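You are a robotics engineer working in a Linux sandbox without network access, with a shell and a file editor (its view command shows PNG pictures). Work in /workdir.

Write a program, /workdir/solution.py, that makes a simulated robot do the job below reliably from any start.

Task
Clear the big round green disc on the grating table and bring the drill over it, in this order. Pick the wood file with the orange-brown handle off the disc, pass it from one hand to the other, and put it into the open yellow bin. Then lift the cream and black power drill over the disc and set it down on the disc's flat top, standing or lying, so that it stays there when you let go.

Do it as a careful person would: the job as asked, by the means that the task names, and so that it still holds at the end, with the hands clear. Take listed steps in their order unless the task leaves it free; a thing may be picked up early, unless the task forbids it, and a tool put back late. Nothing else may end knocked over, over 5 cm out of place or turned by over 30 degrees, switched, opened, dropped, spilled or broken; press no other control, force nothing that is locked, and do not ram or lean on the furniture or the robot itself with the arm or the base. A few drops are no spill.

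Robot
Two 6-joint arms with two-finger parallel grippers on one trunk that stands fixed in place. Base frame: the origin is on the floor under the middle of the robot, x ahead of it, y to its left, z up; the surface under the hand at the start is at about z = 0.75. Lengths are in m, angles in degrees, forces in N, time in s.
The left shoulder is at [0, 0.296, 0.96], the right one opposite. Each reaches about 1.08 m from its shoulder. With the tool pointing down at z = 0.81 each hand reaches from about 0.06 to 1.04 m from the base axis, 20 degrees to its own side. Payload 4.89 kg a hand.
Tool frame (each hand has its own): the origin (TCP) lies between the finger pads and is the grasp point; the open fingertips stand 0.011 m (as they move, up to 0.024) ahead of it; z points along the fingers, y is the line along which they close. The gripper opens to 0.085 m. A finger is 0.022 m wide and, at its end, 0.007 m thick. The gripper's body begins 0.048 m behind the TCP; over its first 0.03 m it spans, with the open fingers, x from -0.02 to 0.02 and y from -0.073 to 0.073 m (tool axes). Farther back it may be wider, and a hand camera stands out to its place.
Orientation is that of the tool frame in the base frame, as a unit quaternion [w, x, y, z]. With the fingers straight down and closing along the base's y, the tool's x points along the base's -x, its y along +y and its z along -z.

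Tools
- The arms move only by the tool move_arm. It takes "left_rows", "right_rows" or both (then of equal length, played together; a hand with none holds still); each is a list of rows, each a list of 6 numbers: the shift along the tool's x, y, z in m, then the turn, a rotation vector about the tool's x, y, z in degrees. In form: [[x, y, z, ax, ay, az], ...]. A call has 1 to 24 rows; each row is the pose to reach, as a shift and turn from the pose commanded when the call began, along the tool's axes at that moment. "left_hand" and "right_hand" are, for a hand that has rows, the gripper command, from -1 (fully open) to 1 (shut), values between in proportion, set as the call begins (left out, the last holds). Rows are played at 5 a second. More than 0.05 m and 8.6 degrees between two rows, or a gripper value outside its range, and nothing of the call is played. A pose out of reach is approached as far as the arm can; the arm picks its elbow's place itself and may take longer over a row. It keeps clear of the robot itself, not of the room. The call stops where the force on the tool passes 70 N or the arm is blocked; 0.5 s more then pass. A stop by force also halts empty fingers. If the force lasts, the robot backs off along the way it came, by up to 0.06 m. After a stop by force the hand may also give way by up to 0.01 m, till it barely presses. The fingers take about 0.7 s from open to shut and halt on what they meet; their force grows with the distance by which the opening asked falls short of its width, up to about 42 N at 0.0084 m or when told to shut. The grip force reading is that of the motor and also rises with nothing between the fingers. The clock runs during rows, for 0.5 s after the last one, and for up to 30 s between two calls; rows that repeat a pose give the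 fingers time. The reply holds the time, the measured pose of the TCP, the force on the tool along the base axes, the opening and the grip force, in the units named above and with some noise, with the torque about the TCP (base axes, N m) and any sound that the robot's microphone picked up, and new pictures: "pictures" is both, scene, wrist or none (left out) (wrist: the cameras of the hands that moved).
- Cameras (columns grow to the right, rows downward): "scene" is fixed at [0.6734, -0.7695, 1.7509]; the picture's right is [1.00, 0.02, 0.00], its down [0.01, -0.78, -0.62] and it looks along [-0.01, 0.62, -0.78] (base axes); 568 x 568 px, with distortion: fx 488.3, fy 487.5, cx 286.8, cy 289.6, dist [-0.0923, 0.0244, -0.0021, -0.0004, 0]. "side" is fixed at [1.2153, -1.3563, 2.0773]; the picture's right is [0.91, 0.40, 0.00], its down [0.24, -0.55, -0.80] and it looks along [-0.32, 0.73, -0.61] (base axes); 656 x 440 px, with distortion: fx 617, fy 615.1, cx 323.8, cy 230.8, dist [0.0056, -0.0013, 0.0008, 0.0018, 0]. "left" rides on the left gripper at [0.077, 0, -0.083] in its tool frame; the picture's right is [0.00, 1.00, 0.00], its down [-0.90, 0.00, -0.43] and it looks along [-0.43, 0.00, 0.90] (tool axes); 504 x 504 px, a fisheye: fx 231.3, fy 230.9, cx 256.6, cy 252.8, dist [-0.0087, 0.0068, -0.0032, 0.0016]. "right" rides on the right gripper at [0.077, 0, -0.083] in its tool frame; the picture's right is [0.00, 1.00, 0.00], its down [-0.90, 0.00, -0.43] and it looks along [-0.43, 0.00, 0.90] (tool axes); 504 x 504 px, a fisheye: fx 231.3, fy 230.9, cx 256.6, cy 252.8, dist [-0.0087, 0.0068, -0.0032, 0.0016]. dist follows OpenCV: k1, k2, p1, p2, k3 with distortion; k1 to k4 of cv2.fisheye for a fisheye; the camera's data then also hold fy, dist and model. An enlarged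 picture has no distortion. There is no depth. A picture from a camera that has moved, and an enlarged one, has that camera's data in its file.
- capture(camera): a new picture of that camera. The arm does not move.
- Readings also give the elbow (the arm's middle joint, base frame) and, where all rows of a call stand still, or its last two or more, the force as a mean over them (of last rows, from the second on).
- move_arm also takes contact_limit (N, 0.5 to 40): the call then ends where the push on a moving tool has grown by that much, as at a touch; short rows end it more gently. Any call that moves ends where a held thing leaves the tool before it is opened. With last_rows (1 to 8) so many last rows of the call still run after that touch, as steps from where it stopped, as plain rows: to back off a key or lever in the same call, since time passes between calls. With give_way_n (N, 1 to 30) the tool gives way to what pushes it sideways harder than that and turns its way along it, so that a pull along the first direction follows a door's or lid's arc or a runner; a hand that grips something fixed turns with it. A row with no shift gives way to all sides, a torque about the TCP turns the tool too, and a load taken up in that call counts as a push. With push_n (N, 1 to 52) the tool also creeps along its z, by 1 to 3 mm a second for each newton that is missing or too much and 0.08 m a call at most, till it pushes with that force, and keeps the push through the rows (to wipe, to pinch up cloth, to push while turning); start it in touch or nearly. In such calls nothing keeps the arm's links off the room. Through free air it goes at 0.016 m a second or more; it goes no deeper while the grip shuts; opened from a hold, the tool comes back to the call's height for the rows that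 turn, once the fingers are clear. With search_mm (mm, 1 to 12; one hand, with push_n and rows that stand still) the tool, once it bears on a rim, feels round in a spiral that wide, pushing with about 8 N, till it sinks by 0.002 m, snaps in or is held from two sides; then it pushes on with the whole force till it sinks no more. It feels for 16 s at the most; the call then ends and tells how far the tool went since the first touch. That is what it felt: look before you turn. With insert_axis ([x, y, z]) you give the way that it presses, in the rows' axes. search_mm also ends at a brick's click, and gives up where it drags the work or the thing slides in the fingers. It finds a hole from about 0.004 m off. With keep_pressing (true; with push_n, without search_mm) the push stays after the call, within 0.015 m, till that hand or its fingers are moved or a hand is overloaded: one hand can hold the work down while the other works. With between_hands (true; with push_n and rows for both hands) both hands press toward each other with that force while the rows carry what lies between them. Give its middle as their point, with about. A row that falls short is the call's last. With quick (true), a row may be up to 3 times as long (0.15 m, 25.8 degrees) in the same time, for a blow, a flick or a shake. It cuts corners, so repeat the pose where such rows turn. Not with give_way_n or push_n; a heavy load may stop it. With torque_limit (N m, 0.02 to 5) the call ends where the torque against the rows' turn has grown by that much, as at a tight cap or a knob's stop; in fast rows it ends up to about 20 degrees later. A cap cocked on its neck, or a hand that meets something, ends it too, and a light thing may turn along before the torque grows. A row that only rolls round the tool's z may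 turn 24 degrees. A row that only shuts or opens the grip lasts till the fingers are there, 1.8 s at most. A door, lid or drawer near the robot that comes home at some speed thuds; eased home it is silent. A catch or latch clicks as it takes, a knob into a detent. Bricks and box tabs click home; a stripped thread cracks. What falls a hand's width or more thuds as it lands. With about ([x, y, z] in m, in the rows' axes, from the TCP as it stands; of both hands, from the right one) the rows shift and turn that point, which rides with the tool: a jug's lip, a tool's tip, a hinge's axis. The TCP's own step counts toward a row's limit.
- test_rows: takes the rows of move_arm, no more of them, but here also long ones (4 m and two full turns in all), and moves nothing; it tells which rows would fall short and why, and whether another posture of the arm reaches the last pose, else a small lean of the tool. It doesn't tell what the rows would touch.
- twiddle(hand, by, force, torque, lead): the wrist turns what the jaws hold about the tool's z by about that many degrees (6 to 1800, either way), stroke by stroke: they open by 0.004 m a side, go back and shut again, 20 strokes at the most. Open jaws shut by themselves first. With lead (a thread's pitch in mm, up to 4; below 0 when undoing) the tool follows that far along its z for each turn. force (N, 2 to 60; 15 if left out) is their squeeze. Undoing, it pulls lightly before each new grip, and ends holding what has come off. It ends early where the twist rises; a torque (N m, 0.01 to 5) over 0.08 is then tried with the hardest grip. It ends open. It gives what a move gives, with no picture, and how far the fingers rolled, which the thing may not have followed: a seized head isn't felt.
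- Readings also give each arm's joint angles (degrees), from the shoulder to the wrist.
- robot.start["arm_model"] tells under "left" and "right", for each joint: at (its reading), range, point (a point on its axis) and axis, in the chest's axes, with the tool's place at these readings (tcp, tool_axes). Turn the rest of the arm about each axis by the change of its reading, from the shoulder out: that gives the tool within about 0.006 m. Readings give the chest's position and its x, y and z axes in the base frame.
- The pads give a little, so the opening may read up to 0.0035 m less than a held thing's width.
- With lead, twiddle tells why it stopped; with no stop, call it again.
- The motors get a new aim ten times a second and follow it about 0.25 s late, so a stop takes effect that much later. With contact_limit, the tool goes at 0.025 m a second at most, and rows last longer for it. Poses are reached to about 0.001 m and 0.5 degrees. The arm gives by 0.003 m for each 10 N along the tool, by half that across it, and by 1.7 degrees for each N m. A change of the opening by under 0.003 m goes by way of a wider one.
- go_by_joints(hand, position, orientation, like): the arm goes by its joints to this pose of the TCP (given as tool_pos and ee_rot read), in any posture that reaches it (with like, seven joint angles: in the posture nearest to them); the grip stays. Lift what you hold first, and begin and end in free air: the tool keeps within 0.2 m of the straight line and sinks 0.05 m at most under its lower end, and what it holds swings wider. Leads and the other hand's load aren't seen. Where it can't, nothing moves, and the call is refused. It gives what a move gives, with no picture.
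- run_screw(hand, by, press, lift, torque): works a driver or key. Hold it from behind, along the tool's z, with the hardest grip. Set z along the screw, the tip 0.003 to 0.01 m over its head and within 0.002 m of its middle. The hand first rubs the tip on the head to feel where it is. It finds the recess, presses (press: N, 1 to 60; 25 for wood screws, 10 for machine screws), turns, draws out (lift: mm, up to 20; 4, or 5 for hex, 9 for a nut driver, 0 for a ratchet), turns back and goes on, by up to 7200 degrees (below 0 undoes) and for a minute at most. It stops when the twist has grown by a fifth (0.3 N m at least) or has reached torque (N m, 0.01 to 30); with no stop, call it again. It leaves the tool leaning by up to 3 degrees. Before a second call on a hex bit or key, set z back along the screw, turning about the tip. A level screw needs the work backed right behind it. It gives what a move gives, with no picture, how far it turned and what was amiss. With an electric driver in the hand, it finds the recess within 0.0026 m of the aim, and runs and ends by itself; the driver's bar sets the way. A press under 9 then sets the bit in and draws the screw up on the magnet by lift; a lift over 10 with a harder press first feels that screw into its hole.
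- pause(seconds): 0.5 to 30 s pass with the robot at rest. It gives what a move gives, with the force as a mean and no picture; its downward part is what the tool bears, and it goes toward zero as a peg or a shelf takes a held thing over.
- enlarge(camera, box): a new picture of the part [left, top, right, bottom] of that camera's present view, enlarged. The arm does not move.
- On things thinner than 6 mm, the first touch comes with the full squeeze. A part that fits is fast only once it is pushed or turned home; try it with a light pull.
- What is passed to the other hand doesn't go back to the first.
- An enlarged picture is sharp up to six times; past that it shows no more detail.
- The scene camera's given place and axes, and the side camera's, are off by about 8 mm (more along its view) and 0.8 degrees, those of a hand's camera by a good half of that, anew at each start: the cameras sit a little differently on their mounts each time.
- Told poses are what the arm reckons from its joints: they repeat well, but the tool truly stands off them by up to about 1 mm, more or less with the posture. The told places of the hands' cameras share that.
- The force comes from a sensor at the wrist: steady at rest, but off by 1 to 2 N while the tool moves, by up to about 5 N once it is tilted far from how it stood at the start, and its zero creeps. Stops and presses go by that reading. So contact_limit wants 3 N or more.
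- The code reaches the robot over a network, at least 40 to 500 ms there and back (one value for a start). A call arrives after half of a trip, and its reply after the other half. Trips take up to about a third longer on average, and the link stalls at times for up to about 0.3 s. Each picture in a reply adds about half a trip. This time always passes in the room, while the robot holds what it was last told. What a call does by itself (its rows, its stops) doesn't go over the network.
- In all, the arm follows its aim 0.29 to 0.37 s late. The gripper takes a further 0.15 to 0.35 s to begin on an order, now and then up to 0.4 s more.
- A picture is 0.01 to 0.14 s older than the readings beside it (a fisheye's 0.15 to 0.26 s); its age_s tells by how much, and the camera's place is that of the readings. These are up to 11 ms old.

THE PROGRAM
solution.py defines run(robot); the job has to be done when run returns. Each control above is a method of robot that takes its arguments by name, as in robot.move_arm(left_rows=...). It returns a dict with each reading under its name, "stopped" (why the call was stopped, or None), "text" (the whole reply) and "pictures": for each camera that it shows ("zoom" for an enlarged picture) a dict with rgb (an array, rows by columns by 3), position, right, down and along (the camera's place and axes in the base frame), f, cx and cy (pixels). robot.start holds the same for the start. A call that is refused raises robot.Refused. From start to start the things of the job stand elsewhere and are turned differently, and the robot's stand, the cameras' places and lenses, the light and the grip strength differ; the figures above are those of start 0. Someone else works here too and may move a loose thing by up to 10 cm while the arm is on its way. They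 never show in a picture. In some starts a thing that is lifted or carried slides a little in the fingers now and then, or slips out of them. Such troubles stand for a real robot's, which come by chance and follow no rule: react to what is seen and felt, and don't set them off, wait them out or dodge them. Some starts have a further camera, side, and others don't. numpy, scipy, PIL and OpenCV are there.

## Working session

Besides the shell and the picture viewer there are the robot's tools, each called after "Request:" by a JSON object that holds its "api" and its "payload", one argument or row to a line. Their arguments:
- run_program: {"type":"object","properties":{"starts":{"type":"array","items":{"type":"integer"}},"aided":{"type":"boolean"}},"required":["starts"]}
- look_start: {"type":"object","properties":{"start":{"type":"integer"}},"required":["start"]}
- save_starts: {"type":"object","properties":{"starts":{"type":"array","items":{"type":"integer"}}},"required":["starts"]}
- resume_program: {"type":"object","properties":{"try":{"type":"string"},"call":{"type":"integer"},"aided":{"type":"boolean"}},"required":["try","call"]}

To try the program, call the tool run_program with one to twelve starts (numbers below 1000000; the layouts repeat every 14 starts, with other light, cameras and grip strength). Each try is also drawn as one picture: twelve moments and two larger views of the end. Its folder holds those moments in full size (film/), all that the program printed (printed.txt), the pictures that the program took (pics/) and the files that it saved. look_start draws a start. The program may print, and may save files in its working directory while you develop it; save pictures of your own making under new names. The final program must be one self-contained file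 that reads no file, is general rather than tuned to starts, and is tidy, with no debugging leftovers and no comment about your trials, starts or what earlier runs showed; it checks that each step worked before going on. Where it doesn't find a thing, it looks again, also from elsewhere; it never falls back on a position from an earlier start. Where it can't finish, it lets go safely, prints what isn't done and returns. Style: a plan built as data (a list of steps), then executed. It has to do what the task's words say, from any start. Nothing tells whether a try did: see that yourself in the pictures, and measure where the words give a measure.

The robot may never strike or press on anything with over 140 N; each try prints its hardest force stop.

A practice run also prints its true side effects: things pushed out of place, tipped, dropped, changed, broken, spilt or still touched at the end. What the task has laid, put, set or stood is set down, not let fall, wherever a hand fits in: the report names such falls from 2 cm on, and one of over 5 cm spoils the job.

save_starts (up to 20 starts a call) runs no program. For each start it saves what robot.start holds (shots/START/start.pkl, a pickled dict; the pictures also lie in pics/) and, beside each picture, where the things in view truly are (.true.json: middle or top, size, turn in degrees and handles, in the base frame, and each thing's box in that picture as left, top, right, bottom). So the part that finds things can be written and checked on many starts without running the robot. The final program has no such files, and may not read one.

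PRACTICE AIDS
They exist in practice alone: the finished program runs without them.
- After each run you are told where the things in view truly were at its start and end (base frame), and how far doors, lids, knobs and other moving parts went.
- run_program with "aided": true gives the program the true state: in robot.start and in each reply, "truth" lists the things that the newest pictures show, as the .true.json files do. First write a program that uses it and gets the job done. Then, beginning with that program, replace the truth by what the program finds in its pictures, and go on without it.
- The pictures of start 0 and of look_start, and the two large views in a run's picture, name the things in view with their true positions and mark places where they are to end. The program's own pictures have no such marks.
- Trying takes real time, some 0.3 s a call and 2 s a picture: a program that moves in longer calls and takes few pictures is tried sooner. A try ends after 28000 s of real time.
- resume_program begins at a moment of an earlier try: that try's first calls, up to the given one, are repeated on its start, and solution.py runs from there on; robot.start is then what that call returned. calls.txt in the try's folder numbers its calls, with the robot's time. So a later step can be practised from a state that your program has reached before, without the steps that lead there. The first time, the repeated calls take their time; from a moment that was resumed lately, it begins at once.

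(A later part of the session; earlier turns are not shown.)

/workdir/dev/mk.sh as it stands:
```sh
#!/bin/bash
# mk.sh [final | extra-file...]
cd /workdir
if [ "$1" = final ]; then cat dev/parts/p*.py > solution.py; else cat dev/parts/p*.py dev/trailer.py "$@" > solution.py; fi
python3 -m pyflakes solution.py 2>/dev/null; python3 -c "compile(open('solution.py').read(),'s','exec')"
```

Request:
{"api": "run_program", "payload": {
  "starts": [200,201,202,203,204,205,206,207,208,209,210,211]
}}

```text
start 200: the program ran to its end; ended at 278 s after 112 calls; force stops 0; side effects: none; picture: runs/021_start200/film.png
truly, at the start (base frame, m): wood file middle [0.638, -0.351, 1.012], turned 172.0 degrees; parts bin middle [0.564, 0.249, 0.812], turned -175.0 degrees; power drill middle [0.888, 0.058, 0.888], turned 180.0 degrees; green disc top top [0.714, -0.406, 0.997], turned 0.0 degrees
truly, at the end (base frame, m): wood file middle [0.562, 0.245, 0.768], turned -111.0 degrees; parts bin middle [0.564, 0.249, 0.812], turned -175.0 degrees; power drill middle [0.72, -0.416, 1.136], turned 135.0 degrees; drill chuck middle [0.632, -0.328, 1.195], turned to -0.0 degrees (shut 0.0, open 360.0); drill torque collar middle [0.659, -0.355, 1.195], turned to 240.0 degrees (shut 0.0, open 240.0); drill speed switch middle [0.709, -0.405, 1.229], slid to 0.0 (shut 0.0, open 0.012); drill direction switch middle [0.71, -0.412, 1.163], slid to 0.005 (shut -0.005, open 0.005); drill trigger middle [0.698, -0.394, 1.145], slid to -0.0 (shut 0.0, open 0.009); battery release button middle [0.665, -0.361, 1.034], turned to -0.0 degrees (shut 0.0, open 12.0); drill battery middle [0.708, -0.403, 1.023], turned 135.0 degrees
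truly, parts that move: drill chuck turns from 0 (shut) to 360 (open) degrees: 0 at the start, 0 to 0 on the way, -0 at the end; drill torque collar turns from 0 (shut) to 240 (open) degrees: 240 at the start, 240 to 240 on the way, 240 at the end; drill speed switch slides from 0 (shut) to 12 (open) mm: 0 at the start, 0 to 0 on the way, 0 at the end; drill trigger slides from 0 (shut) to 9 (open) mm: -0 at the start, -0 to -0 on the way, -0 at the end; drill direction switch slides from -5 (shut) to 5 (open) mm: 5 at the start, 5 to 5 on the way, 5 at the end; battery release button turns from 0 (shut) to 12 (open) degrees: -0 at the start, -0 to -0 on the way, -0 at the end
Setback in 'pick up the file': the right hand missed the file
Done: the file is in the bin and the drill is on the disc.

start 201: the program ran to its end; ended at 315 s after 137 calls; force stops 0; side effects: none; picture: runs/021_start201/film.png
truly, at the start (base frame, m): wood file middle [0.701, -0.372, 1.012], turned 141.0 degrees; parts bin middle [0.738, 0.128, 0.812], turned -16.0 degrees; power drill middle [0.938, 0.108, 0.888], turned 180.0 degrees; green disc top top [0.764, -0.356, 0.997], turned 0.0 degrees
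truly, at the end (base frame, m): wood file middle [0.741, 0.129, 0.767], turned 47.0 degrees; parts bin middle [0.738, 0.128, 0.812], turned -16.0 degrees; power drill middle [0.775, -0.379, 1.136], turned 135.0 degrees; green disc top top [0.764, -0.356, 0.997], turned 0.0 degrees; drill chuck middle [0.686, -0.291, 1.195], turned to -0.0 degrees (shut 0.0, open 360.0); drill torque collar middle [0.713, -0.317, 1.195], turned to 240.0 degrees (shut 0.0, open 240.0); drill speed switch middle [0.763, -0.367, 1.229], slid to 0.0 (shut 0.0, open 0.012); drill direction switch middle [0.764, -0.375, 1.163], slid to 0.005 (shut -0.005, open 0.005); battery release button middle [0.719, -0.324, 1.034], turned to -0.0 degrees (shut 0.0, open 12.0); drill battery middle [0.762, -0.366, 1.023], turned 135.0 degrees
truly, parts that move: drill chuck turns from 0 (shut) to 360 (open) degrees: 0 at the start, 0 to 0 on the way, -0 at the end; drill torque collar turns from 0 (shut) to 240 (open) degrees: 240 at the start, 240 to 240 on the way, 240 at the end; drill speed switch slides from 0 (shut) to 12 (open) mm: 0 at the start, 0 to 0 on the way, 0 at the end; drill trigger slides from 0 (shut) to 9 (open) mm: -0 at the start, -0 to -0 on the way, -0 at the end; drill direction switch slides from -5 (shut) to 5 (open) mm: 5 at the start, 5 to 5 on the way, 5 at the end; battery release button turns from 0 (shut) to 12 (open) degrees: -0 at the start, -0 to -0 on the way, -0 at the end
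Setback in 'find the bin, the file and the drill': there is no way to look at the drill
Setback in 'find the bin, the file and the drill': there is no way to look at the drill
Setback in 'find the bin, the file and the drill': there is no way to look at the drill
Done: the file is in the bin and the drill is on the disc.

start 202: the program ran to its end; ended at 221 s after 98 calls; force stops 0; side effects: none; picture: runs/021_start202/film.png
truly, at the start (base frame, m): wood file middle [0.814, -0.579, 1.012], turned -97.0 degrees; parts bin middle [0.744, 0.23, 0.812], turned 159.0 degrees; power drill middle [0.938, 0.008, 0.888], turned 180.0 degrees; green disc top top [0.764, -0.456, 0.997], turned 0.0 degrees
truly, at the end (base frame, m): wood file middle [0.742, 0.225, 0.767], turned -83.0 degrees; parts bin middle [0.744, 0.23, 0.812], turned 159.0 degrees; power drill middle [0.77, -0.471, 1.136], turned 134.0 degrees; green disc top top [0.764, -0.456, 0.997], turned 0.0 degrees; drill chuck middle [0.683, -0.382, 1.195], turned to 0.0 degrees (shut 0.0, open 360.0); drill torque collar middle [0.709, -0.409, 1.195], turned to 240.0 degrees (shut 0.0, open 240.0); drill speed switch middle [0.759, -0.46, 1.229], slid to 0.0 (shut 0.0, open 0.012); drill trigger middle [0.748, -0.449, 1.145], slid to -0.0 (shut 0.0, open 0.009); drill direction switch middle [0.76, -0.468, 1.163], slid to 0.005 (shut -0.005, open 0.005); battery release button middle [0.716, -0.416, 1.034], turned to -0.0 degrees (shut 0.0, open 12.0); drill battery middle [0.758, -0.458, 1.023], turned 134.0 degrees
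truly, parts that move: drill chuck turns from 0 (shut) to 360 (open) degrees: 0 at the start, 0 to 0 on the way, 0 at the end; drill torque collar turns from 0 (shut) to 240 (open) degrees: 240 at the start, 240 to 240 on the way, 240 at the end; drill speed switch slides from 0 (shut) to 12 (open) mm: 0 at the start, 0 to 0 on the way, 0 at the end; drill trigger slides from 0 (shut) to 9 (open) mm: -0 at the start, -0 to -0 on the way, -0 at the end; drill direction switch slides from -5 (shut) to 5 (open) mm: 5 at the start, 5 to 5 on the way, 5 at the end; battery release button turns from 0 (shut) to 12 (open) degrees: -0 at the start, -0 to -0 on the way, -0 at the end
Done: the file is in the bin and the drill is on the disc.

start 203: the program ran to its end; ended at 227 s after 99 calls; force stops 0; side effects: none; picture: runs/021_start203/film.png
truly, at the start (base frame, m): wood file middle [0.85, -0.334, 1.012], turned 83.0 degrees; parts bin middle [0.69, 0.39, 0.812], turned -120.0 degrees; power drill middle [0.938, 0.108, 0.888], turned 180.0 degrees; green disc top top [0.764, -0.356, 0.997], turned 0.0 degrees
truly, at the end (base frame, m): wood file middle [0.695, 0.385, 0.767], turned -2.0 degrees; parts bin middle [0.69, 0.39, 0.812], turned -120.0 degrees; power drill middle [0.772, -0.366, 1.136], turned 135.0 degrees; green disc top top [0.764, -0.356, 0.997], turned 0.0 degrees; drill chuck middle [0.684, -0.278, 1.195], turned to -0.0 degrees (shut 0.0, open 360.0); drill torque collar middle [0.711, -0.305, 1.195], turned to 240.0 degrees (shut 0.0, open 240.0); drill speed switch middle [0.761, -0.355, 1.229], slid to 0.0 (shut 0.0, open 0.012); drill direction switch middle [0.762, -0.363, 1.163], slid to 0.005 (shut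 -0.005, open 0.005); drill trigger middle [0.75, -0.344, 1.145], slid to -0.0 (shut 0.0, open 0.009); battery release button middle [0.717, -0.311, 1.034], turned to -0.0 degrees (shut 0.0, open 12.0); drill battery middle [0.76, -0.353, 1.023], turned 135.0 degrees
truly, parts that move: drill chuck turns from 0 (shut) to 360 (open) degrees: 0 at the start, 0 to 0 on the way, -0 at the end; drill torque collar turns from 0 (shut) to 240 (open) degrees: 240 at the start, 240 to 240 on the way, 240 at the end; drill speed switch slides from 0 (shut) to 12 (open) mm: 0 at the start, 0 to 0 on the way, 0 at the end; drill trigger slides from 0 (shut) to 9 (open) mm: -0 at the start, -0 to -0 on the way, -0 at the end; drill direction switch slides from -5 (shut) to 5 (open) mm: 5 at the start, 5 to 5 on the way, 5 at the end; battery release button turns from 0 (shut) to 12 (open) degrees: -0 at the start, -0 to -0 on the way, -0 at the end
Done: the file is in the bin and the drill is on the disc.

start 204: the program ran to its end; ended at 660 s after 262 calls; force stops 0; side effects: none; picture: runs/021_start204/film.png
truly, at the start (base frame, m): wood file middle [0.836, -0.489, 1.012], turned -159.0 degrees; parts bin middle [0.805, 0.214, 0.812], turned 120.0 degrees; power drill middle [0.938, 0.008, 0.888], turned 180.0 degrees; green disc top top [0.764, -0.456, 0.997], turned 0.0 degrees; drill chuck middle [0.813, 0.008, 0.948], turned to 0.0 degrees (shut 0.0, open 360.0)
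truly, at the end (base frame, m): wood file middle [0.808, 0.211, 0.767], turned -115.0 degrees; parts bin middle [0.807, 0.218, 0.812], turned 121.0 degrees; power drill middle [0.774, -0.465, 1.136], turned 135.0 degrees; green disc top top [0.764, -0.456, 0.997], turned 0.0 degrees; drill chuck middle [0.686, -0.377, 1.195], turned to -0.0 degrees (shut 0.0, open 360.0); drill torque collar middle [0.713, -0.403, 1.195], turned to 240.0 degrees (shut 0.0, open 240.0); drill speed switch middle [0.763, -0.454, 1.229], slid to 0.0 (shut 0.0, open 0.012); drill trigger middle [0.752, -0.443, 1.145], slid to -0.0 (shut 0.0, open 0.009); drill direction switch middle [0.764, -0.461, 1.163], slid to 0.005 (shut -0.005, open 0.005); battery release button middle [0.719, -0.41, 1.034], turned to -0.0 degrees (shut 0.0, open 12.0); drill battery middle [0.761, -0.452, 1.023], turned 135.0 degrees
truly, parts that move: drill chuck turns from 0 (shut) to 360 (open) degrees: 0 at the start, 0 to 0 on the way, -0 at the end; drill torque collar turns from 0 (shut) to 240 (open) degrees: 240 at the start, 240 to 240 on the way, 240 at the end; drill speed switch slides from 0 (shut) to 12 (open) mm: 0 at the start, 0 to 0 on the way, 0 at the end; drill trigger slides from 0 (shut) to 9 (open) mm: -0 at the start, -0 to -0 on the way, -0 at the end; drill direction switch slides from -5 (shut) to 5 (open) mm: 5 at the start, 5 to 5 on the way, 5 at the end; battery release button turns from 0 (shut) to 12 (open) degrees: -0 at the start, -0 to -0 on the way, -0 at the end
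Setback in 'pick up the file': the file slipped out of the right hand
Setback in 'pass the file': the file slipped out of the left hand
Setback in 'put the file into the bin': there is no way to bring the file into the bin
Setback in 'pick up the file': the file slipped out of the left hand
Setback in 'put the file into the bin': the file met something on its way into the bin
Setback in 'put the file into the bin': the file met something on its way into the bin
Setback in 'put the file into the bin': the file met something on its way into the bin
Setback in 'put the file into the bin': there is no way to bring the file into the bin
Setback in 'put the file into the bin': the file met something on its way into the bin
Setback in 'put the file into the bin': the file is not where it was
Setback in 'put the file into the bin': the file slipped out of the left hand
Done: the file is in the bin and the drill is on the disc.

start 205: the program ran to its end; ended at 274 s after 116 calls; force stops 0; side effects: none; picture: runs/021_start205/film.png
truly, at the start (base frame, m): wood file middle [0.799, -0.48, 1.012], turned -3.0 degrees; parts bin middle [0.569, 0.338, 0.812], turned -86.0 degrees; power drill middle [0.888, 0.058, 0.888], turned 180.0 degrees; green disc top top [0.714, -0.406, 0.997], turned 0.0 degrees; drill chuck middle [0.763, 0.058, 0.948], turned to 0.0 degrees (shut 0.0, open 360.0); drill torque collar middle [0.801, 0.058, 0.948], turned to 240.0 degrees (shut 0.0, open 240.0)
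truly, at the end (base frame, m): wood file middle [0.566, 0.34, 0.767], turned -32.0 degrees; parts bin middle [0.567, 0.348, 0.812], turned -89.0 degrees; power drill middle [0.73, -0.435, 1.136], turned 134.0 degrees; green disc top top [0.714, -0.406, 0.997], turned 0.0 degrees; drill chuck middle [0.643, -0.346, 1.195], turned to -0.0 degrees (shut 0.0, open 360.0); drill torque collar middle [0.67, -0.373, 1.195], turned to 240.0 degrees (shut 0.0, open 240.0); drill speed switch middle [0.719, -0.424, 1.229], slid to 0.0 (shut 0.0, open 0.012); drill trigger middle [0.709, -0.413, 1.145], slid to -0.0 (shut 0.0, open 0.009); drill direction switch middle [0.72, -0.432, 1.163], slid to 0.005 (shut -0.005, open 0.005); battery release button middle [0.676, -0.38, 1.034], turned to -0.0 degrees (shut 0.0, open 12.0); drill battery middle [0.718, -0.422, 1.023], turned 134.0 degrees
truly, parts that move: drill chuck turns from 0 (shut) to 360 (open) degrees: 0 at the start, 0 to 0 on the way, -0 at the end; drill torque collar turns from 0 (shut) to 240 (open) degrees: 240 at the start, 240 to 240 on the way, 240 at the end; drill speed switch slides from 0 (shut) to 12 (open) mm: 0 at the start, 0 to 0 on the way, 0 at the end; drill trigger slides from 0 (shut) to 9 (open) mm: -0 at the start, -0 to -0 on the way, -0 at the end; drill direction switch slides from -5 (shut) to 5 (open) mm: 5 at the start, 5 to 5 on the way, 5 at the end; battery release button turns from 0 (shut) to 12 (open) degrees: -0 at the start, -0 to -0 on the way, -0 at the end
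Setback in 'put the file into the bin': the file slipped out of the left hand
Done: the file is in the bin and the drill is on the disc.

start 206: the program ran to its end; ended at 214 s after 99 calls; force stops 0; side effects: none; picture: runs/021_start206/film.png
truly, at the start (base frame, m): wood file middle [0.614, -0.538, 1.011], turned -156.0 degrees; parts bin middle [0.519, 0.191, 0.812], turned -133.0 degrees; power drill middle [0.888, 0.058, 0.888], turned 180.0 degrees; green disc top top [0.714, -0.406, 0.997], turned 0.0 degrees; drill chuck middle [0.763, 0.058, 0.948], turned to 0.0 degrees (shut 0.0, open 360.0); drill torque collar middle [0.801, 0.058, 0.948], turned to 240.0 degrees (shut 0.0, open 240.0)
truly, at the end (base frame, m): wood file middle [0.521, 0.197, 0.767], turned -10.0 degrees; parts bin middle [0.519, 0.191, 0.812], turned -133.0 degrees; power drill middle [0.723, -0.419, 1.136], turned 135.0 degrees; green disc top top [0.714, -0.406, 0.997], turned 0.0 degrees; drill chuck middle [0.635, -0.331, 1.195], turned to -0.0 degrees (shut 0.0, open 360.0); drill torque collar middle [0.662, -0.357, 1.195], turned to 240.0 degrees (shut 0.0, open 240.0); drill speed switch middle [0.712, -0.407, 1.229], slid to 0.0 (shut 0.0, open 0.012); drill direction switch middle [0.713, -0.415, 1.163], slid to 0.005 (shut -0.005, open 0.005); drill trigger middle [0.701, -0.396, 1.145], slid to -0.0 (shut 0.0, open 0.009); battery release button middle [0.668, -0.364, 1.034], turned to -0.0 degrees (shut 0.0, open 12.0); drill battery middle [0.711, -0.406, 1.023], turned 135.0 degrees
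truly, parts that move: drill chuck turns from 0 (shut) to 360 (open) degrees: 0 at the start, 0 to 0 on the way, -0 at the end; drill torque collar turns from 0 (shut) to 240 (open) degrees: 240 at the start, 240 to 240 on the way, 240 at the end; drill speed switch slides from 0 (shut) to 12 (open) mm: 0 at the start, 0 to 0 on the way, 0 at the end; drill trigger slides from 0 (shut) to 9 (open) mm: -0 at the start, -0 to -0 on the way, -0 at the end; drill direction switch slides from -5 (shut) to 5 (open) mm: 5 at the start, 5 to 5 on the way, 5 at the end; battery release button turns from 0 (shut) to 12 (open) degrees: -0 at the start, -0 to -0 on the way, -0 at the end
Done: the file is in the bin and the drill is on the disc.

start 207: the program ran to its end; ended at 269 s after 99 calls; force stops 0; side effects: none; picture: runs/021_start207/film.png
truly, at the start (base frame, m): wood file middle [0.742, -0.276, 1.012], turned -137.0 degrees; parts bin middle [0.649, 0.353, 0.812], turned 105.0 degrees; power drill middle [0.888, 0.058, 0.888], turned 180.0 degrees; green disc top top [0.714, -0.406, 0.997], turned 0.0 degrees; drill chuck middle [0.763, 0.058, 0.948], turned to 0.0 degrees (shut 0.0, open 360.0); drill torque collar middle [0.801, 0.058, 0.948], turned to 240.0 degrees (shut 0.0, open 240.0)
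truly, at the end (base frame, m): wood file middle [0.65, 0.345, 0.767], turned -132.0 degrees; parts bin middle [0.649, 0.353, 0.812], turned 105.0 degrees; power drill middle [0.726, -0.426, 1.136], turned 135.0 degrees; green disc top top [0.714, -0.406, 0.997], turned 0.0 degrees; drill chuck middle [0.638, -0.337, 1.195], turned to -0.0 degrees (shut 0.0, open 360.0); drill torque collar middle [0.665, -0.364, 1.195], turned to 240.0 degrees (shut 0.0, open 240.0); drill speed switch middle [0.715, -0.414, 1.229], slid to 0.0 (shut 0.0, open 0.012); drill direction switch middle [0.715, -0.422, 1.163], slid to 0.005 (shut -0.005, open 0.005); drill trigger middle [0.704, -0.404, 1.145], slid to -0.0 (shut 0.0, open 0.009); battery release button middle [0.671, -0.371, 1.034], turned to -0.0 degrees (shut 0.0, open 12.0); drill battery middle [0.713, -0.413, 1.023], turned 135.0 degrees
truly, parts that move: drill chuck turns from 0 (shut) to 360 (open) degrees: 0 at the start, 0 to 0 on the way, -0 at the end; drill torque collar turns from 0 (shut) to 240 (open) degrees: 240 at the start, 240 to 240 on the way, 240 at the end; drill speed switch slides from 0 (shut) to 12 (open) mm: 0 at the start, 0 to 0 on the way, 0 at the end; drill trigger slides from 0 (shut) to 9 (open) mm: -0 at the start, -0 to -0 on the way, -0 at the end; drill direction switch slides from -5 (shut) to 5 (open) mm: 5 at the start, 5 to 5 on the way, 5 at the end; battery release button turns from 0 (shut) to 12 (open) degrees: -0 at the start, -0 to -0 on the way, -0 at the end
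Done: the file is in the bin and the drill is on the disc.

start 208: the program ran to its end; ended at 287 s after 119 calls; force stops 0; side effects: none; picture: runs/021_start208/film.png
truly, at the start (base frame, m): wood file middle [0.657, -0.297, 1.012], turned 97.0 degrees; parts bin middle [0.652, 0.221, 0.812], turned -43.0 degrees; power drill middle [0.888, 0.058, 0.888], turned 180.0 degrees; green disc top top [0.714, -0.406, 0.997], turned 0.0 degrees; drill chuck middle [0.763, 0.058, 0.948], turned to 0.0 degrees (shut 0.0, open 360.0); drill torque collar middle [0.801, 0.058, 0.948], turned to 240.0 degrees (shut 0.0, open 240.0)
truly, at the end (base frame, m): wood file middle [0.654, 0.223, 0.767], turned 74.0 degrees; parts bin middle [0.652, 0.221, 0.812], turned -43.0 degrees; power drill middle [0.736, -0.428, 1.136], turned 136.0 degrees; green disc top top [0.714, -0.406, 0.997], turned 0.0 degrees; drill chuck middle [0.646, -0.341, 1.195], turned to -0.0 degrees (shut 0.0, open 360.0); drill torque collar middle [0.673, -0.367, 1.195], turned to 240.0 degrees (shut 0.0, open 240.0); drill speed switch middle [0.724, -0.417, 1.229], slid to 0.0 (shut 0.0, open 0.012); drill trigger middle [0.713, -0.406, 1.145], slid to -0.0 (shut 0.0, open 0.009); drill direction switch middle [0.725, -0.424, 1.163], slid to 0.005 (shut -0.005, open 0.005); battery release button middle [0.68, -0.374, 1.034], turned to -0.0 degrees (shut 0.0, open 12.0); drill battery middle [0.723, -0.415, 1.023], turned 136.0 degrees
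truly, parts that move: drill chuck turns from 0 (shut) to 360 (open) degrees: 0 at the start, 0 to 0 on the way, -0 at the end; drill torque collar turns from 0 (shut) to 240 (open) degrees: 240 at the start, 240 to 240 on the way, 240 at the end; drill speed switch slides from 0 (shut) to 12 (open) mm: 0 at the start, 0 to 0 on the way, 0 at the end; drill trigger slides from 0 (shut) to 9 (open) mm: -0 at the start, -0 to -0 on the way, -0 at the end; drill direction switch slides from -5 (shut) to 5 (open) mm: 5 at the start, 5 to 5 on the way, 5 at the end; battery release button turns from 0 (shut) to 12 (open) degrees: -0 at the start, -0 to -0 on the way, -0 at the end
Setback in 'pick up the file': the file slipped out of the right hand
Done: the file is in the bin and the drill is on the disc.

start 209: the program ran to its end; ended at 235 s after 105 calls; force stops 0; side effects: none; picture: runs/021_start209/film.png
truly, at the start (base frame, m): wood file middle [0.758, -0.288, 1.012], turned 175.0 degrees; parts bin middle [0.795, 0.375, 0.812], turned 63.0 degrees; power drill middle [0.888, 0.158, 0.888], turned 180.0 degrees; green disc top top [0.714, -0.306, 0.997], turned 0.0 degrees
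truly, at the end (base frame, m): wood file middle [0.794, 0.378, 0.767], turned 126.0 degrees; parts bin middle [0.795, 0.375, 0.812], turned 63.0 degrees; power drill middle [0.736, -0.325, 1.136], turned 150.0 degrees; green disc top top [0.714, -0.306, 0.997], turned 0.0 degrees; drill chuck middle [0.628, -0.263, 1.195], turned to -0.0 degrees (shut 0.0, open 360.0); drill torque collar middle [0.66, -0.282, 1.195], turned to 240.0 degrees (shut 0.0, open 240.0); drill speed switch middle [0.722, -0.317, 1.229], slid to 0.0 (shut 0.0, open 0.012); drill trigger middle [0.708, -0.31, 1.145], slid to -0.0 (shut 0.0, open 0.009); drill direction switch middle [0.724, -0.325, 1.163], slid to 0.005 (shut -0.005, open 0.005); battery release button middle [0.668, -0.286, 1.034], turned to -0.0 degrees (shut 0.0, open 12.0); drill battery middle [0.72, -0.316, 1.023], turned 150.0 degrees
truly, parts that move: drill chuck turns from 0 (shut) to 360 (open) degrees: 0 at the start, 0 to 0 on the way, -0 at the end; drill torque collar turns from 0 (shut) to 240 (open) degrees: 240 at the start, 240 to 240 on the way, 240 at the end; drill speed switch slides from 0 (shut) to 12 (open) mm: 0 at the start, 0 to 0 on the way, 0 at the end; drill trigger slides from 0 (shut) to 9 (open) mm: -0 at the start, -0 to -0 on the way, -0 at the end; battery release button turns from 0 (shut) to 12 (open) degrees: -0 at the start, -0 to -0 on the way, -0 at the end; drill direction switch slides from -5 (shut) to 5 (open) mm: 5 at the start, 5 to 5 on the way, 5 at the end
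Done: the file is in the bin and the drill is on the disc.

start 210: the program ran to its end; ended at 284 s after 128 calls; force stops 0; side effects: none; picture: runs/021_start210/film.png
truly, at the start (base frame, m): wood file middle [0.855, -0.33, 1.012], turned 89.0 degrees; parts bin middle [0.598, 0.239, 0.812], turned -24.0 degrees; power drill middle [0.888, 0.058, 0.888], turned 180.0 degrees; green disc top top [0.714, -0.406, 0.997], turned 0.0 degrees; drill chuck middle [0.763, 0.058, 0.948], turned to 0.0 degrees (shut 0.0, open 360.0)
truly, at the end (base frame, m): wood file middle [0.605, 0.233, 0.767], turned 33.0 degrees; parts bin middle [0.598, 0.239, 0.812], turned -24.0 degrees; power drill middle [0.726, -0.424, 1.136], turned 135.0 degrees; green disc top top [0.714, -0.406, 0.997], turned 0.0 degrees; drill chuck middle [0.639, -0.335, 1.195], turned to -0.0 degrees (shut 0.0, open 360.0); drill torque collar middle [0.665, -0.362, 1.195], turned to 240.0 degrees (shut 0.0, open 240.0); drill speed switch middle [0.715, -0.412, 1.229], slid to -0.0 (shut 0.0, open 0.012); drill direction switch middle [0.716, -0.42, 1.163], slid to 0.005 (shut -0.005, open 0.005); drill trigger middle [0.704, -0.401, 1.145], slid to -0.0 (shut 0.0, open 0.009); battery release button middle [0.672, -0.368, 1.034], turned to -0.0 degrees (shut 0.0, open 12.0); drill battery middle [0.714, -0.411, 1.023], turned 135.0 degrees
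truly, parts that move: drill chuck turns from 0 (shut) to 360 (open) degrees: 0 at the start, 0 to 0 on the way, -0 at the end; drill torque collar turns from 0 (shut) to 240 (open) degrees: 240 at the start, 240 to 240 on the way, 240 at the end; drill speed switch slides from 0 (shut) to 12 (open) mm: 0 at the start, 0 to 0 on the way, -0 at the end; drill trigger slides from 0 (shut) to 9 (open) mm: -0 at the start, -0 to -0 on the way, -0 at the end; drill direction switch slides from -5 (shut) to 5 (open) mm: 5 at the start, 5 to 5 on the way, 5 at the end; battery release button turns from 0 (shut) to 12 (open) degrees: -0 at the start, -0 to -0 on the way, -0 at the end
Setback in 'pick up the file': the right hand missed the file
Setback in 'put the file into the bin': the file slipped out of the left hand
Done: the file is in the bin and the drill is on the disc.

start 211: the program ran to its end; ended at 242 s after 102 calls; force stops 0; side effects: none; picture: runs/021_start211/film.png
truly, at the start (base frame, m): wood file middle [0.716, -0.386, 1.012], turned 123.0 degrees; parts bin middle [0.644, 0.217, 0.812], turned -179.0 degrees; power drill middle [0.938, 0.058, 0.888], turned 180.0 degrees; green disc top top [0.764, -0.406, 0.997], turned 0.0 degrees
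truly, at the end (base frame, m): wood file middle [0.635, 0.216, 0.767], turned -122.0 degrees; parts bin middle [0.644, 0.217, 0.812], turned -179.0 degrees; power drill middle [0.771, -0.417, 1.136], turned 135.0 degrees; green disc top top [0.764, -0.406, 0.997], turned 0.0 degrees; drill chuck middle [0.683, -0.329, 1.195], turned to -0.0 degrees (shut 0.0, open 360.0); drill torque collar middle [0.71, -0.356, 1.195], turned to 240.0 degrees (shut 0.0, open 240.0); drill speed switch middle [0.76, -0.406, 1.229], slid to 0.0 (shut 0.0, open 0.012); drill trigger middle [0.749, -0.395, 1.145], slid to -0.0 (shut 0.0, open 0.009); battery release button middle [0.716, -0.362, 1.034], turned to -0.0 degrees (shut 0.0, open 12.0); drill battery middle [0.758, -0.405, 1.023], turned 135.0 degrees
truly, parts that move: drill chuck turns from 0 (shut) to 360 (open) degrees: 0 at the start, 0 to 0 on the way, -0 at the end; drill torque collar turns from 0 (shut) to 240 (open) degrees: 240 at the start, 240 to 240 on the way, 240 at the end; drill speed switch slides from 0 (shut) to 12 (open) mm: 0 at the start, 0 to 0 on the way, 0 at the end; drill trigger slides from 0 (shut) to 9 (open) mm: -0 at the start, -0 to -0 on the way, -0 at the end; drill direction switch slides from -5 (shut) to 5 (open) mm: 5 at the start, 5 to 5 on the way, 5 at the end; battery release button turns from 0 (shut) to 12 (open) degrees: -0 at the start, -0 to -0 on the way, -0 at the end
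Done: the file is in the bin and the drill is on the disc.
```

```bash
cd /workdir; cmp solution.py dev/final_a.py && echo same; ls runs/021_start204; cat runs/021_start204/printed.txt; head -c 1500 runs/021_start204/calls.txt; ls runs/021_start204/pics | wc -l
```

```text
same
calls.txt
film
film.png
pics
printed.txt
solution.py
Setback in 'pick up the file': the file slipped out of the right hand
Setback in 'pass the file': the file slipped out of the left hand
Setback in 'put the file into the bin': there is no way to bring the file into the bin
Setback in 'pick up the file': the file slipped out of the left hand
Setback in 'put the file into the bin': the file met something on its way into the bin
Setback in 'put the file into the bin': the file met something on its way into the bin
Setback in 'put the file into the bin': the file met something on its way into the bin
Setback in 'put the file into the bin': there is no way to bring the file into the bin
Setback in 'put the file into the bin': the file met something on its way into the bin
Setback in 'put the file into the bin': the file is not where it was
Setback in 'put the file into the bin': the file slipped out of the left hand
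Done: the file is in the bin and the drill is on the disc.
1 0.1 s capture
2 0.6 s capture
3 3.9 s move_arm
4 4.0 s capture
5 6.8 s move_arm
6 7.0 s capture
7 9.3 s move_arm
8 9.4 s capture
9 13.0 s move_arm
10 17.1 s move_arm
11 17.3 s capture
12 17.6 s capture
13 17.9 s capture
14 18.1 s capture
15 18.4 s capture
16 18.7 s capture
17 23.5 s move_arm
18 23.7 s capture
19 24.3 s capture
20 24.6 s capture
21 24.8 s capture
22 25.1 s capture
23 33.8 s move_arm
24 33.9 s capture
25 39.7 s move_arm
26 40.1 s capture
27 41.3 s capture
28 41.6 s capture
29 41.8 s capture
30 42.1 s capture
31 48.8 s move_arm
32 49.0 s capture
33 52.5 s move_arm
34 52.7 s capture
35 55.2 s move_arm
36 58.6 s move_arm
37 58.8 s capture
38 61.5 s move_arm
39 63.1 s move_arm
40 63.2 s capture
41 65.9 s move_arm
42 68.2 s move_arm
43 70.8 s pause
44 73.6 s move_arm
45 76.7 s move_arm
46 76.9 s capture
47 82.3 s move_arm
48 85.9 s move_arm
49 88.7 s move_arm
50 88.8 s capture
51 94.0 s move_arm
52 94.1 s capture
53 96.9 s move_arm
54 100.2 s move_arm
55 100.4 s capture
56 103.1 s move_arm
57 104.7 s move_arm
58 104.9 s capture
59 107.6 s move_arm
60 109.8 s move_arm
61 113.4 s move_arm
62 117.5 s move_arm
63 121.5 s move_arm
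64 121.7 s capture
65 121.9 s capture
66 124.9 s move_arm
67 126.8 s move_arm
68 130.2 s move_arm
69 132.8 s move_arm
70 135.2 s move_arm
71 137.9 s pause
72 140.5 s move_arm
73 143.4 s move_arm
74 149.2 s move_arm
75 154.2 s move_arm
76 157.2 s move_arm
77 157.4 s capture
78 161.9 s move_arm
79 162.1 s capture
80 168.0 s move_arm
81 172.2 s 190
```

View /workdir/runs/021_start204/film.png

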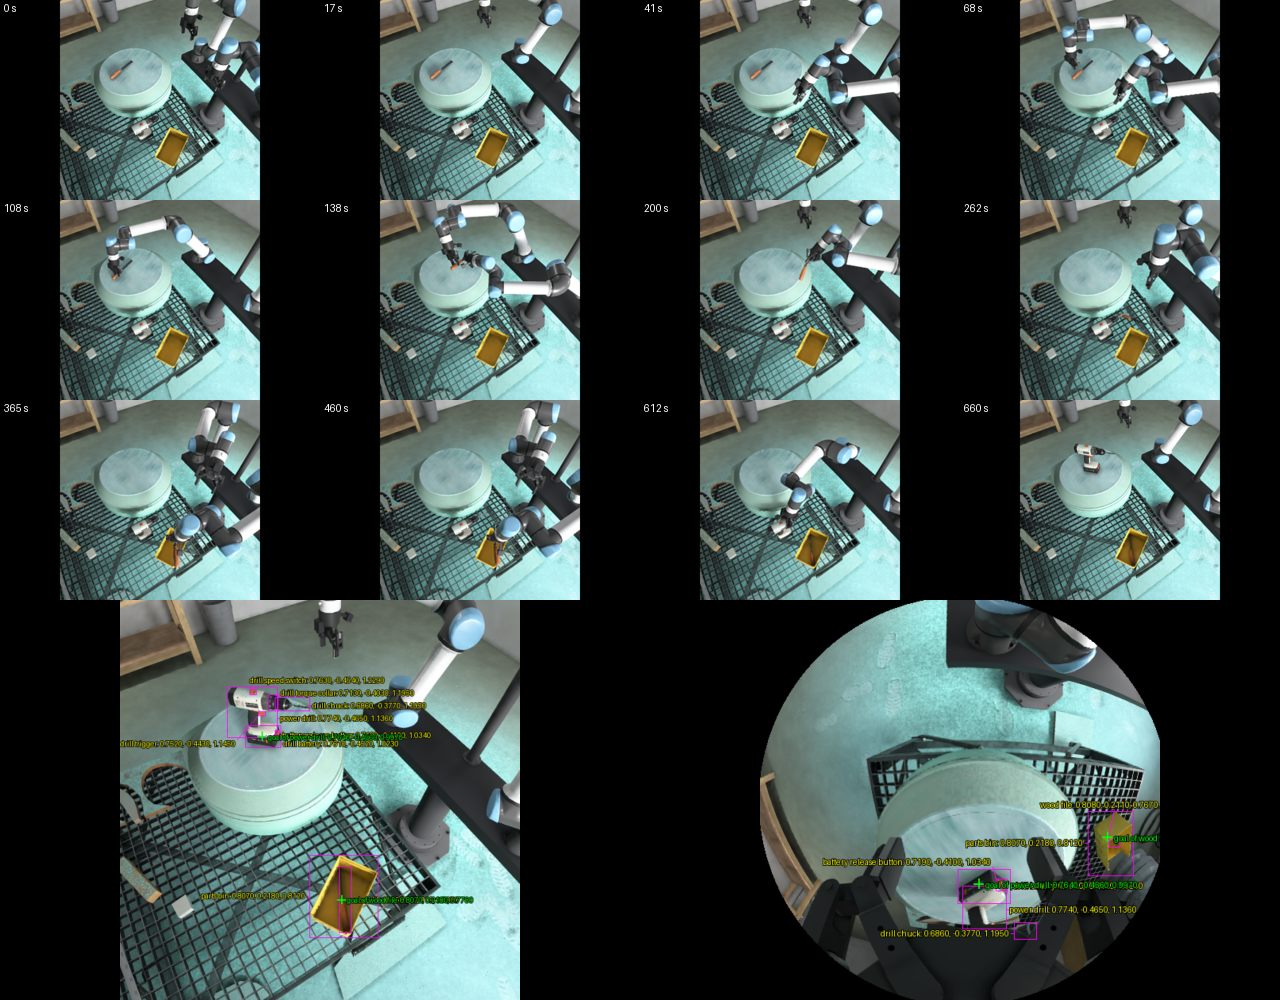

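```bash
cd /workdir; ls runs/021_start204/film runs/021_start204/pics | head -120 | tr '\n' ' '; echo; sed -n 60,262p runs/021_start204/calls.txt | awk '{printf "%s:%s:%s ", $1,$2,substr($4,1,4)}'
```

```text
runs/021_start204/film: 00_0s.png 01_17s.png 02_41s.png 03_68s.png 04_108s.png 05_138s.png 06_200s.png 07_262s.png 08_365s.png 09_460s.png 10_612s.png 11_660s.png  runs/021_start204/pics: 000_left.json 000_left.png 000_right.json 000_right.png 000_scene.json 000_scene.png 000_side.json 000_side.png 001_scene.json 001_scene.png 002_side.json 002_side.png 004_right.json 004_right.png 007_right.json 007_right.png 009_right.json 009_right.png 013_scene.json 013_scene.png 014_side.json 014_side.png 015_scene.json 015_scene.png 016_side.json 016_side.png 017_right.json 017_right.png 018_left.json 018_left.png 021_left.json 021_left.png 022_scene.json 022_scene.png 023_side.json 023_side.png 024_right.json 024_right.png 025_left.json 025_left.png 028_left.json 028_left.png 031_left.json 031_left.png 032_scene.json 032_scene.png 033_side.json 033_side.png 034_right.json 034_right.png 035_left.json 035_left.png 038_right.json 038_right.png 040_right.json 040_right.png 044_right.json 044_right.png 048_right.json 048_right.png 056_right.json 056_right.png 062_right.json 062_right.png 065_right.json 065_right.png 069_right.json 069_right.png 072_right.json 072_right.png 081_right.json 081_right.png 082_left.json 082_left.png 098_right.json 098_right.png 100_right.json 100_right.png 105_left.json 105_left.png 109_left.json 109_left.png 112_left.json 112_left.png 116_left.json 116_left.png 128_left.json 128_left.png 130_left.json 130_left.png 132_left.json 132_left.png 136_left.json 136_left.png 145_left.json 145_left.png 148_right.json 148_right.png 153_left.json 153_left.png 156_left.json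 156_left.png 159_left.json 159_left.png 163_left.json 
60:109.8:move 61:113.4:move 62:117.5:move 63:121.5:move 64:121.7:capt 65:121.9:capt 66:124.9:move 67:126.8:move 68:130.2:move 69:132.8:move 70:135.2:move 71:137.9:paus 72:140.5:move 73:143.4:move 74:149.2:move 75:154.2:move 76:157.2:move 77:157.4:capt 78:161.9:move 79:162.1:capt 80:168.0:move 81:172.2:move 82:176.4:move 83:176.6:capt 84:179.6:move 85:183.0:move 86:183.2:capt 87:185.4:move 88:187.0:move 89:187.2:capt 90:189.7:move 91:191.9:move 92:192.0:capt 93:200.3:move 94:205.5:move 95:210.7:move 96:215.8:move 97:221.0:move 98:224.2:move 99:226.7:move 100:229.4:move 101:229.6:capt 102:234.1:move 103:234.3:capt 104:237.9:move 105:238.1:capt 106:240.7:move 107:242.2:move 108:242.5:capt 109:245.0:move 110:247.2:move 111:249.8:paus 112:252.8:move 113:262.5:move 114:266.6:move 115:270.9:move 116:271.1:capt 117:276.8:move 118:277.0:capt 119:285.2:move 120:289.2:move 121:293.2:move 122:293.4:capt 123:296.3:move 124:299.7:move 125:299.9:capt 126:302.6:move 127:304.2:move 128:304.4:capt 129:307.1:move 130:309.3:move 131:309.5:capt 132:316.0:move 133:321.2:move 134:326.3:move 135:331.5:move 136:331.7:capt 137:337.0:move 138:337.2:capt 139:337.5:capt 140:342.5:move 141:346.1:move 142:348.2:move 143:348.4:capt 144:354.2:move 145:357.4:move 146:359.9:move 147:360.1:capt 148:365.4:move 149:365.6:capt 150:365.9:capt 151:369.5:move 152:369.7:capt 153:377.1:move 154:380.8:move 155:383.3:move 156:383.5:capt 157:385.6:move 158:385.8:capt 159:386.1:capt 160:389.8:move 161:390.0:capt 162:395.6:move 163:398.6:move 164:401.1:move 165:401.3:capt 166:403.6:move 167:403.7:capt 168:404.0:capt 169:410.0:move 170:413.6:move 171:417.4:move 172:421.1:move 173:423.5:move 174:426.0:move 175:428.8:move 176:429.0:capt 177:432.7:move 178:432.9:capt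 179:436.4:move 180:436.6:capt 181:439.1:move 182:440.7:move 183:440.9:capt 184:443.6:move 185:445.8:move 186:446.0:capt 187:450.4:move 188:454.4:move 189:454.6:capt 190:459.9:move 191:460.1:capt 192:460.3:capt 193:464.0:move 194:464.1:capt 195:471.8:move 196:475.6:move 197:478.1:move 198:478.2:capt 199:480.3:move 200:480.5:capt 201:480.8:capt 202:487.5:move 203:491.1:move 204:495.7:move 205:500.3:move 206:502.5:move 207:504.9:move 208:507.6:move 209:507.8:capt 210:510.6:move 211:518.9:move 212:523.2:move 213:523.4:capt 214:529.3:move 215:529.5:capt 216:537.2:move 217:542.4:move 218:542.6:capt 219:545.5:move 220:548.8:move 221:549.0:capt 222:551.4:move 223:553.0:move 224:553.2:capt 225:555.9:move 226:558.1:move 227:558.3:capt 228:564.8:move 229:568.7:move 230:571.4:paus 231:574.3:move 232:579.2:move 233:579.4:capt 234:584.0:move 235:584.2:capt 236:591.4:move 237:595.3:move 238:599.3:move 239:599.5:capt 240:603.3:move 241:603.5:capt 242:606.1:move 243:606.3:capt 244:609.1:move 245:612.2:move 246:617.3:move 247:621.7:move 248:624.9:move 249:629.9:move 250:630.1:capt 251:630.4:capt 252:632.2:move 253:633.8:move 254:635.4:move 255:637.0:move 256:641.5:move 257:644.3:move 258:644.4:capt 259:648.7:move 260:652.7:move 261:656.4:move 262:660.0:move 
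```

```bash
cd /workdir; cat dev/rp.py; cat dev/lg.sh; cat dev/drop.py dev/k_bin.py
```

```text
import glob,json,sys,pickle,io,os
OFFLINE=True
for f in sorted(glob.glob('/workdir/dev/parts/p[0-9]*.py')): exec(compile(open(f).read(),f,'exec'))
exec(compile(open('/workdir/dev/trailer.py').read(),'trailer','exec'))
class End(BaseException): pass
class Dead:
    class Refused(Exception): pass
    def __getattr__(s,n): raise End()
VIEWS={}
_look=Rig.look
def _lk(s,camera,*a,**k):
    v=_look(s,camera,*a,**k); v.tools={h:s.pose(h) for h in HANDS}; v.held=dict(s.held); v.lying=dict(s.lying); v.camera=camera; VIEWS[_S['n']]=v; return v
Rig.look=_lk
def replay(run_dir,n=9999,quiet=True):
    """replay the first n calls; returns the rig as it stands when call n+1 is asked for"""
    global _log
    _log=io.StringIO() if quiet else sys.stdout; old=sys.stdout; sys.stdout=_log; _S['n']=0; VIEWS.clear()
    try: _run(_Proxy(Dead(),_load('/workdir/runs/%s/rec.pkl'%run_dir,n)))
    except End: pass
    finally: sys.stdout=old
    _log=sys.stdout
    return _S['rig']
pr=builtins.print
def mont(ims,nc,out='/workdir/dev/m1.png'):
    ims=list(ims)
    while len(ims)%nc: ims.append(ims[0]*0)
    cv2.imwrite(out,np.vstack([np.hstack(ims[i:i+nc]) for i in range(0,len(ims),nc)]))
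def raw(v,size=400): return cv2.resize(np.clip(v.rgb,0,255).astype(np.uint8)[:,:,::-1],(size,size),interpolation=cv2.INTER_AREA)
def show(v,thing,P,margin=0.02,size=400):
    w=Window(v,thing,P,margin,size); im=np.clip(w.rgb,0,255).astype(np.uint8)[:,:,::-1].copy(); d=w.draw(P)
    im[~w.seen]=im[~w.seen]//2+np.array([40,0,40],np.uint8)
    e=cv2.morphologyEx(d,cv2.MORPH_GRADIENT,np.ones((2,2)))>0; im[e]=(0,255,0); return im
def showmap(v,thing,P,margin=0.02,size=400):
    w=Window(v,thing,P,margin,size); m=w.maps
    im=np.full((size,size,3),110.0)
    for c,col in ((BLACK,(0,0,0)),(CREAM,(255,255,255)),(YELLOW,(0,255,255)),(WARM,(0,0,255))): im+=(np.array(col)-im)*m[c][...,None]
    return im.astype(np.uint8)
#!/bin/bash
cut -c1-${W:-170} /workdir/runs/$1/log.txt | grep -v -E "likely|offset| ok "

import random
_R = random.Random()
_T = {'left': DROPS[:]}
def HOOK(proxy, name, kw):
    """DROPS: list of (thing, test(rig, pose of thing)) -> open the fingers at the first row that passes"""
    rig = _S['rig']
    if name != 'move_arm' or not _T['left'] or rig is None: return None
    h = 'left' if 'left_rows' in kw else 'right'
    thing, test = _T['left'][0]
    if rig.holder(thing) != h or h + '_hand' in kw: return None
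    rows = kw[h + '_rows']
    for i, r in enumerate(rows):
        p = rig.pose(h) @ shift(*r[:3]) @ turn(r[3:], np.linalg.norm(r[3:])) @ rig.held[h].hold
        if test(rig, p):
            _T['left'].pop(0); L('  DROP', thing.name, P(p))
            proxy.r.move_arm(**{h + '_rows': rows[:i + 1]})
            if globals().get('TILT'):
                ax = rig.held[h].hold[:3, 0]; L('  TILT', TILT)
                proxy.r.move_arm(**{h + '_rows': [[0, 0, 0, *(ax * TILT * min(k, 4) / 4)] for k in range(1, 7)]})
            r = dict(proxy.r.move_arm(**{h + '_rows': [[0] * 6] * 5, h + '_hand': -1}))
            r['stopped'] = 'the held thing left the tool'
            return r

import random
_d = random.choice([0.12, 0.15, 0.18, 0.22])
DROPS = [(FILE, lambda rig, p: 'into the bin' in _S['step'] and np.linalg.norm((FILE.middle(p) - rig.lying[BIN][:3, 3])[:2]) < _d)]
```

```bash
cd /workdir; dev/mk.sh; echo built
```

```text
built
```

Request:
{"api": "run_program", "payload": {
  "starts": [201,204]
}}

```text
start 201: the program ran to its end; ended at 286 s after 121 calls; force stops 0; side effects: none; picture: runs/022_start201/film.png
truly, at the start (base frame, m): wood file middle [0.701, -0.372, 1.012], turned 141.0 degrees; parts bin middle [0.738, 0.128, 0.812], turned -16.0 degrees; power drill middle [0.938, 0.108, 0.888], turned 180.0 degrees; green disc top top [0.764, -0.356, 0.997], turned 0.0 degrees
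truly, at the end (base frame, m): wood file middle [0.74, 0.127, 0.763], turned 44.0 degrees; parts bin middle [0.739, 0.128, 0.812], turned -17.0 degrees; power drill middle [0.772, -0.38, 1.136], turned 135.0 degrees; green disc top top [0.764, -0.356, 0.997], turned 0.0 degrees; drill chuck middle [0.684, -0.292, 1.195], turned to 0.0 degrees (shut 0.0, open 360.0); drill torque collar middle [0.71, -0.319, 1.195], turned to 240.0 degrees (shut 0.0, open 240.0); drill speed switch middle [0.761, -0.369, 1.229], slid to 0.0 (shut 0.0, open 0.012); drill direction switch middle [0.761, -0.377, 1.163], slid to 0.005 (shut -0.005, open 0.005); battery release button middle [0.717, -0.326, 1.034], turned to -0.0 degrees (shut 0.0, open 12.0); drill battery middle [0.759, -0.368, 1.023], turned 135.0 degrees
truly, parts that move: drill chuck turns from 0 (shut) to 360 (open) degrees: 0 at the start, 0 to 0 on the way, 0 at the end; drill torque collar turns from 0 (shut) to 240 (open) degrees: 240 at the start, 240 to 240 on the way, 240 at the end; drill speed switch slides from 0 (shut) to 12 (open) mm: 0 at the start, 0 to 0 on the way, 0 at the end; drill trigger slides from 0 (shut) to 9 (open) mm: -0 at the start, -0 to -0 on the way, -0 at the end; drill direction switch slides from -5 (shut) to 5 (open) mm: 5 at the start, 5 to 5 on the way, 5 at the end; battery release button turns from 0 (shut) to 12 (open) degrees: -0 at the start, -0 to -0 on the way, -0 at the end
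[121] Done: the file is in the bin and the drill is on the disc.

start 204: the program ran to its end; ended at 570 s after 227 calls; force stops 0; side effects: none; picture: runs/022_start204/film.png
truly, at the start (base frame, m): wood file middle [0.836, -0.489, 1.012], turned -159.0 degrees; parts bin middle [0.805, 0.214, 0.812], turned 120.0 degrees; power drill middle [0.938, 0.008, 0.888], turned 180.0 degrees; green disc top top [0.764, -0.456, 0.997], turned 0.0 degrees; drill chuck middle [0.813, 0.008, 0.948], turned to 0.0 degrees (shut 0.0, open 360.0)
truly, at the end (base frame, m): wood file middle [0.807, 0.217, 0.763], turned 0.0 degrees; parts bin middle [0.807, 0.218, 0.812], turned 119.0 degrees; power drill middle [0.773, -0.466, 1.136], turned 135.0 degrees; green disc top top [0.764, -0.456, 0.997], turned 0.0 degrees; drill chuck middle [0.685, -0.378, 1.195], turned to -0.0 degrees (shut 0.0, open 360.0); drill torque collar middle [0.711, -0.404, 1.195], turned to 240.0 degrees (shut 0.0, open 240.0); drill speed switch middle [0.761, -0.455, 1.229], slid to 0.0 (shut 0.0, open 0.012); drill trigger middle [0.751, -0.444, 1.145], slid to -0.0 (shut 0.0, open 0.009); drill direction switch middle [0.762, -0.462, 1.163], slid to 0.005 (shut -0.005, open 0.005); battery release button middle [0.718, -0.411, 1.034], turned to -0.0 degrees (shut 0.0, open 12.0); drill battery middle [0.76, -0.453, 1.023], turned 135.0 degrees
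truly, parts that move: drill chuck turns from 0 (shut) to 360 (open) degrees: 0 at the start, 0 to 0 on the way, -0 at the end; drill torque collar turns from 0 (shut) to 240 (open) degrees: 240 at the start, 240 to 240 on the way, 240 at the end; drill speed switch slides from 0 (shut) to 12 (open) mm: 0 at the start, 0 to 0 on the way, 0 at the end; drill trigger slides from 0 (shut) to 9 (open) mm: -0 at the start, -0 to -0 on the way, -0 at the end; drill direction switch slides from -5 (shut) to 5 (open) mm: 5 at the start, 5 to 5 on the way, 5 at the end; battery release button turns from 0 (shut) to 12 (open) degrees: -0 at the start, -0 to -0 on the way, -0 at the end
[43] Setback in 'pick up the file': the file slipped out of the right hand
[68] Setback in 'pass the file': the file slipped out of the left hand
[95] Setback in 'put the file into the bin': there is no way to bring the file into the bin
[102] Setback in 'pick up the file': the left hand missed the file
[121] Setback in 'pick up the file': the left hand missed the file
[146] Setback in 'put the file into the bin': there is no way to bring the file into the bin
[157] Setback in 'pick up the file': the file slipped out of the left hand
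[175] Setback in 'pick up the file': the file slipped out of the left hand
[196] Setback in 'put the file into the bin': the file slipped out of the left hand
[227] Done: the file is in the bin and the drill is on the disc.
```

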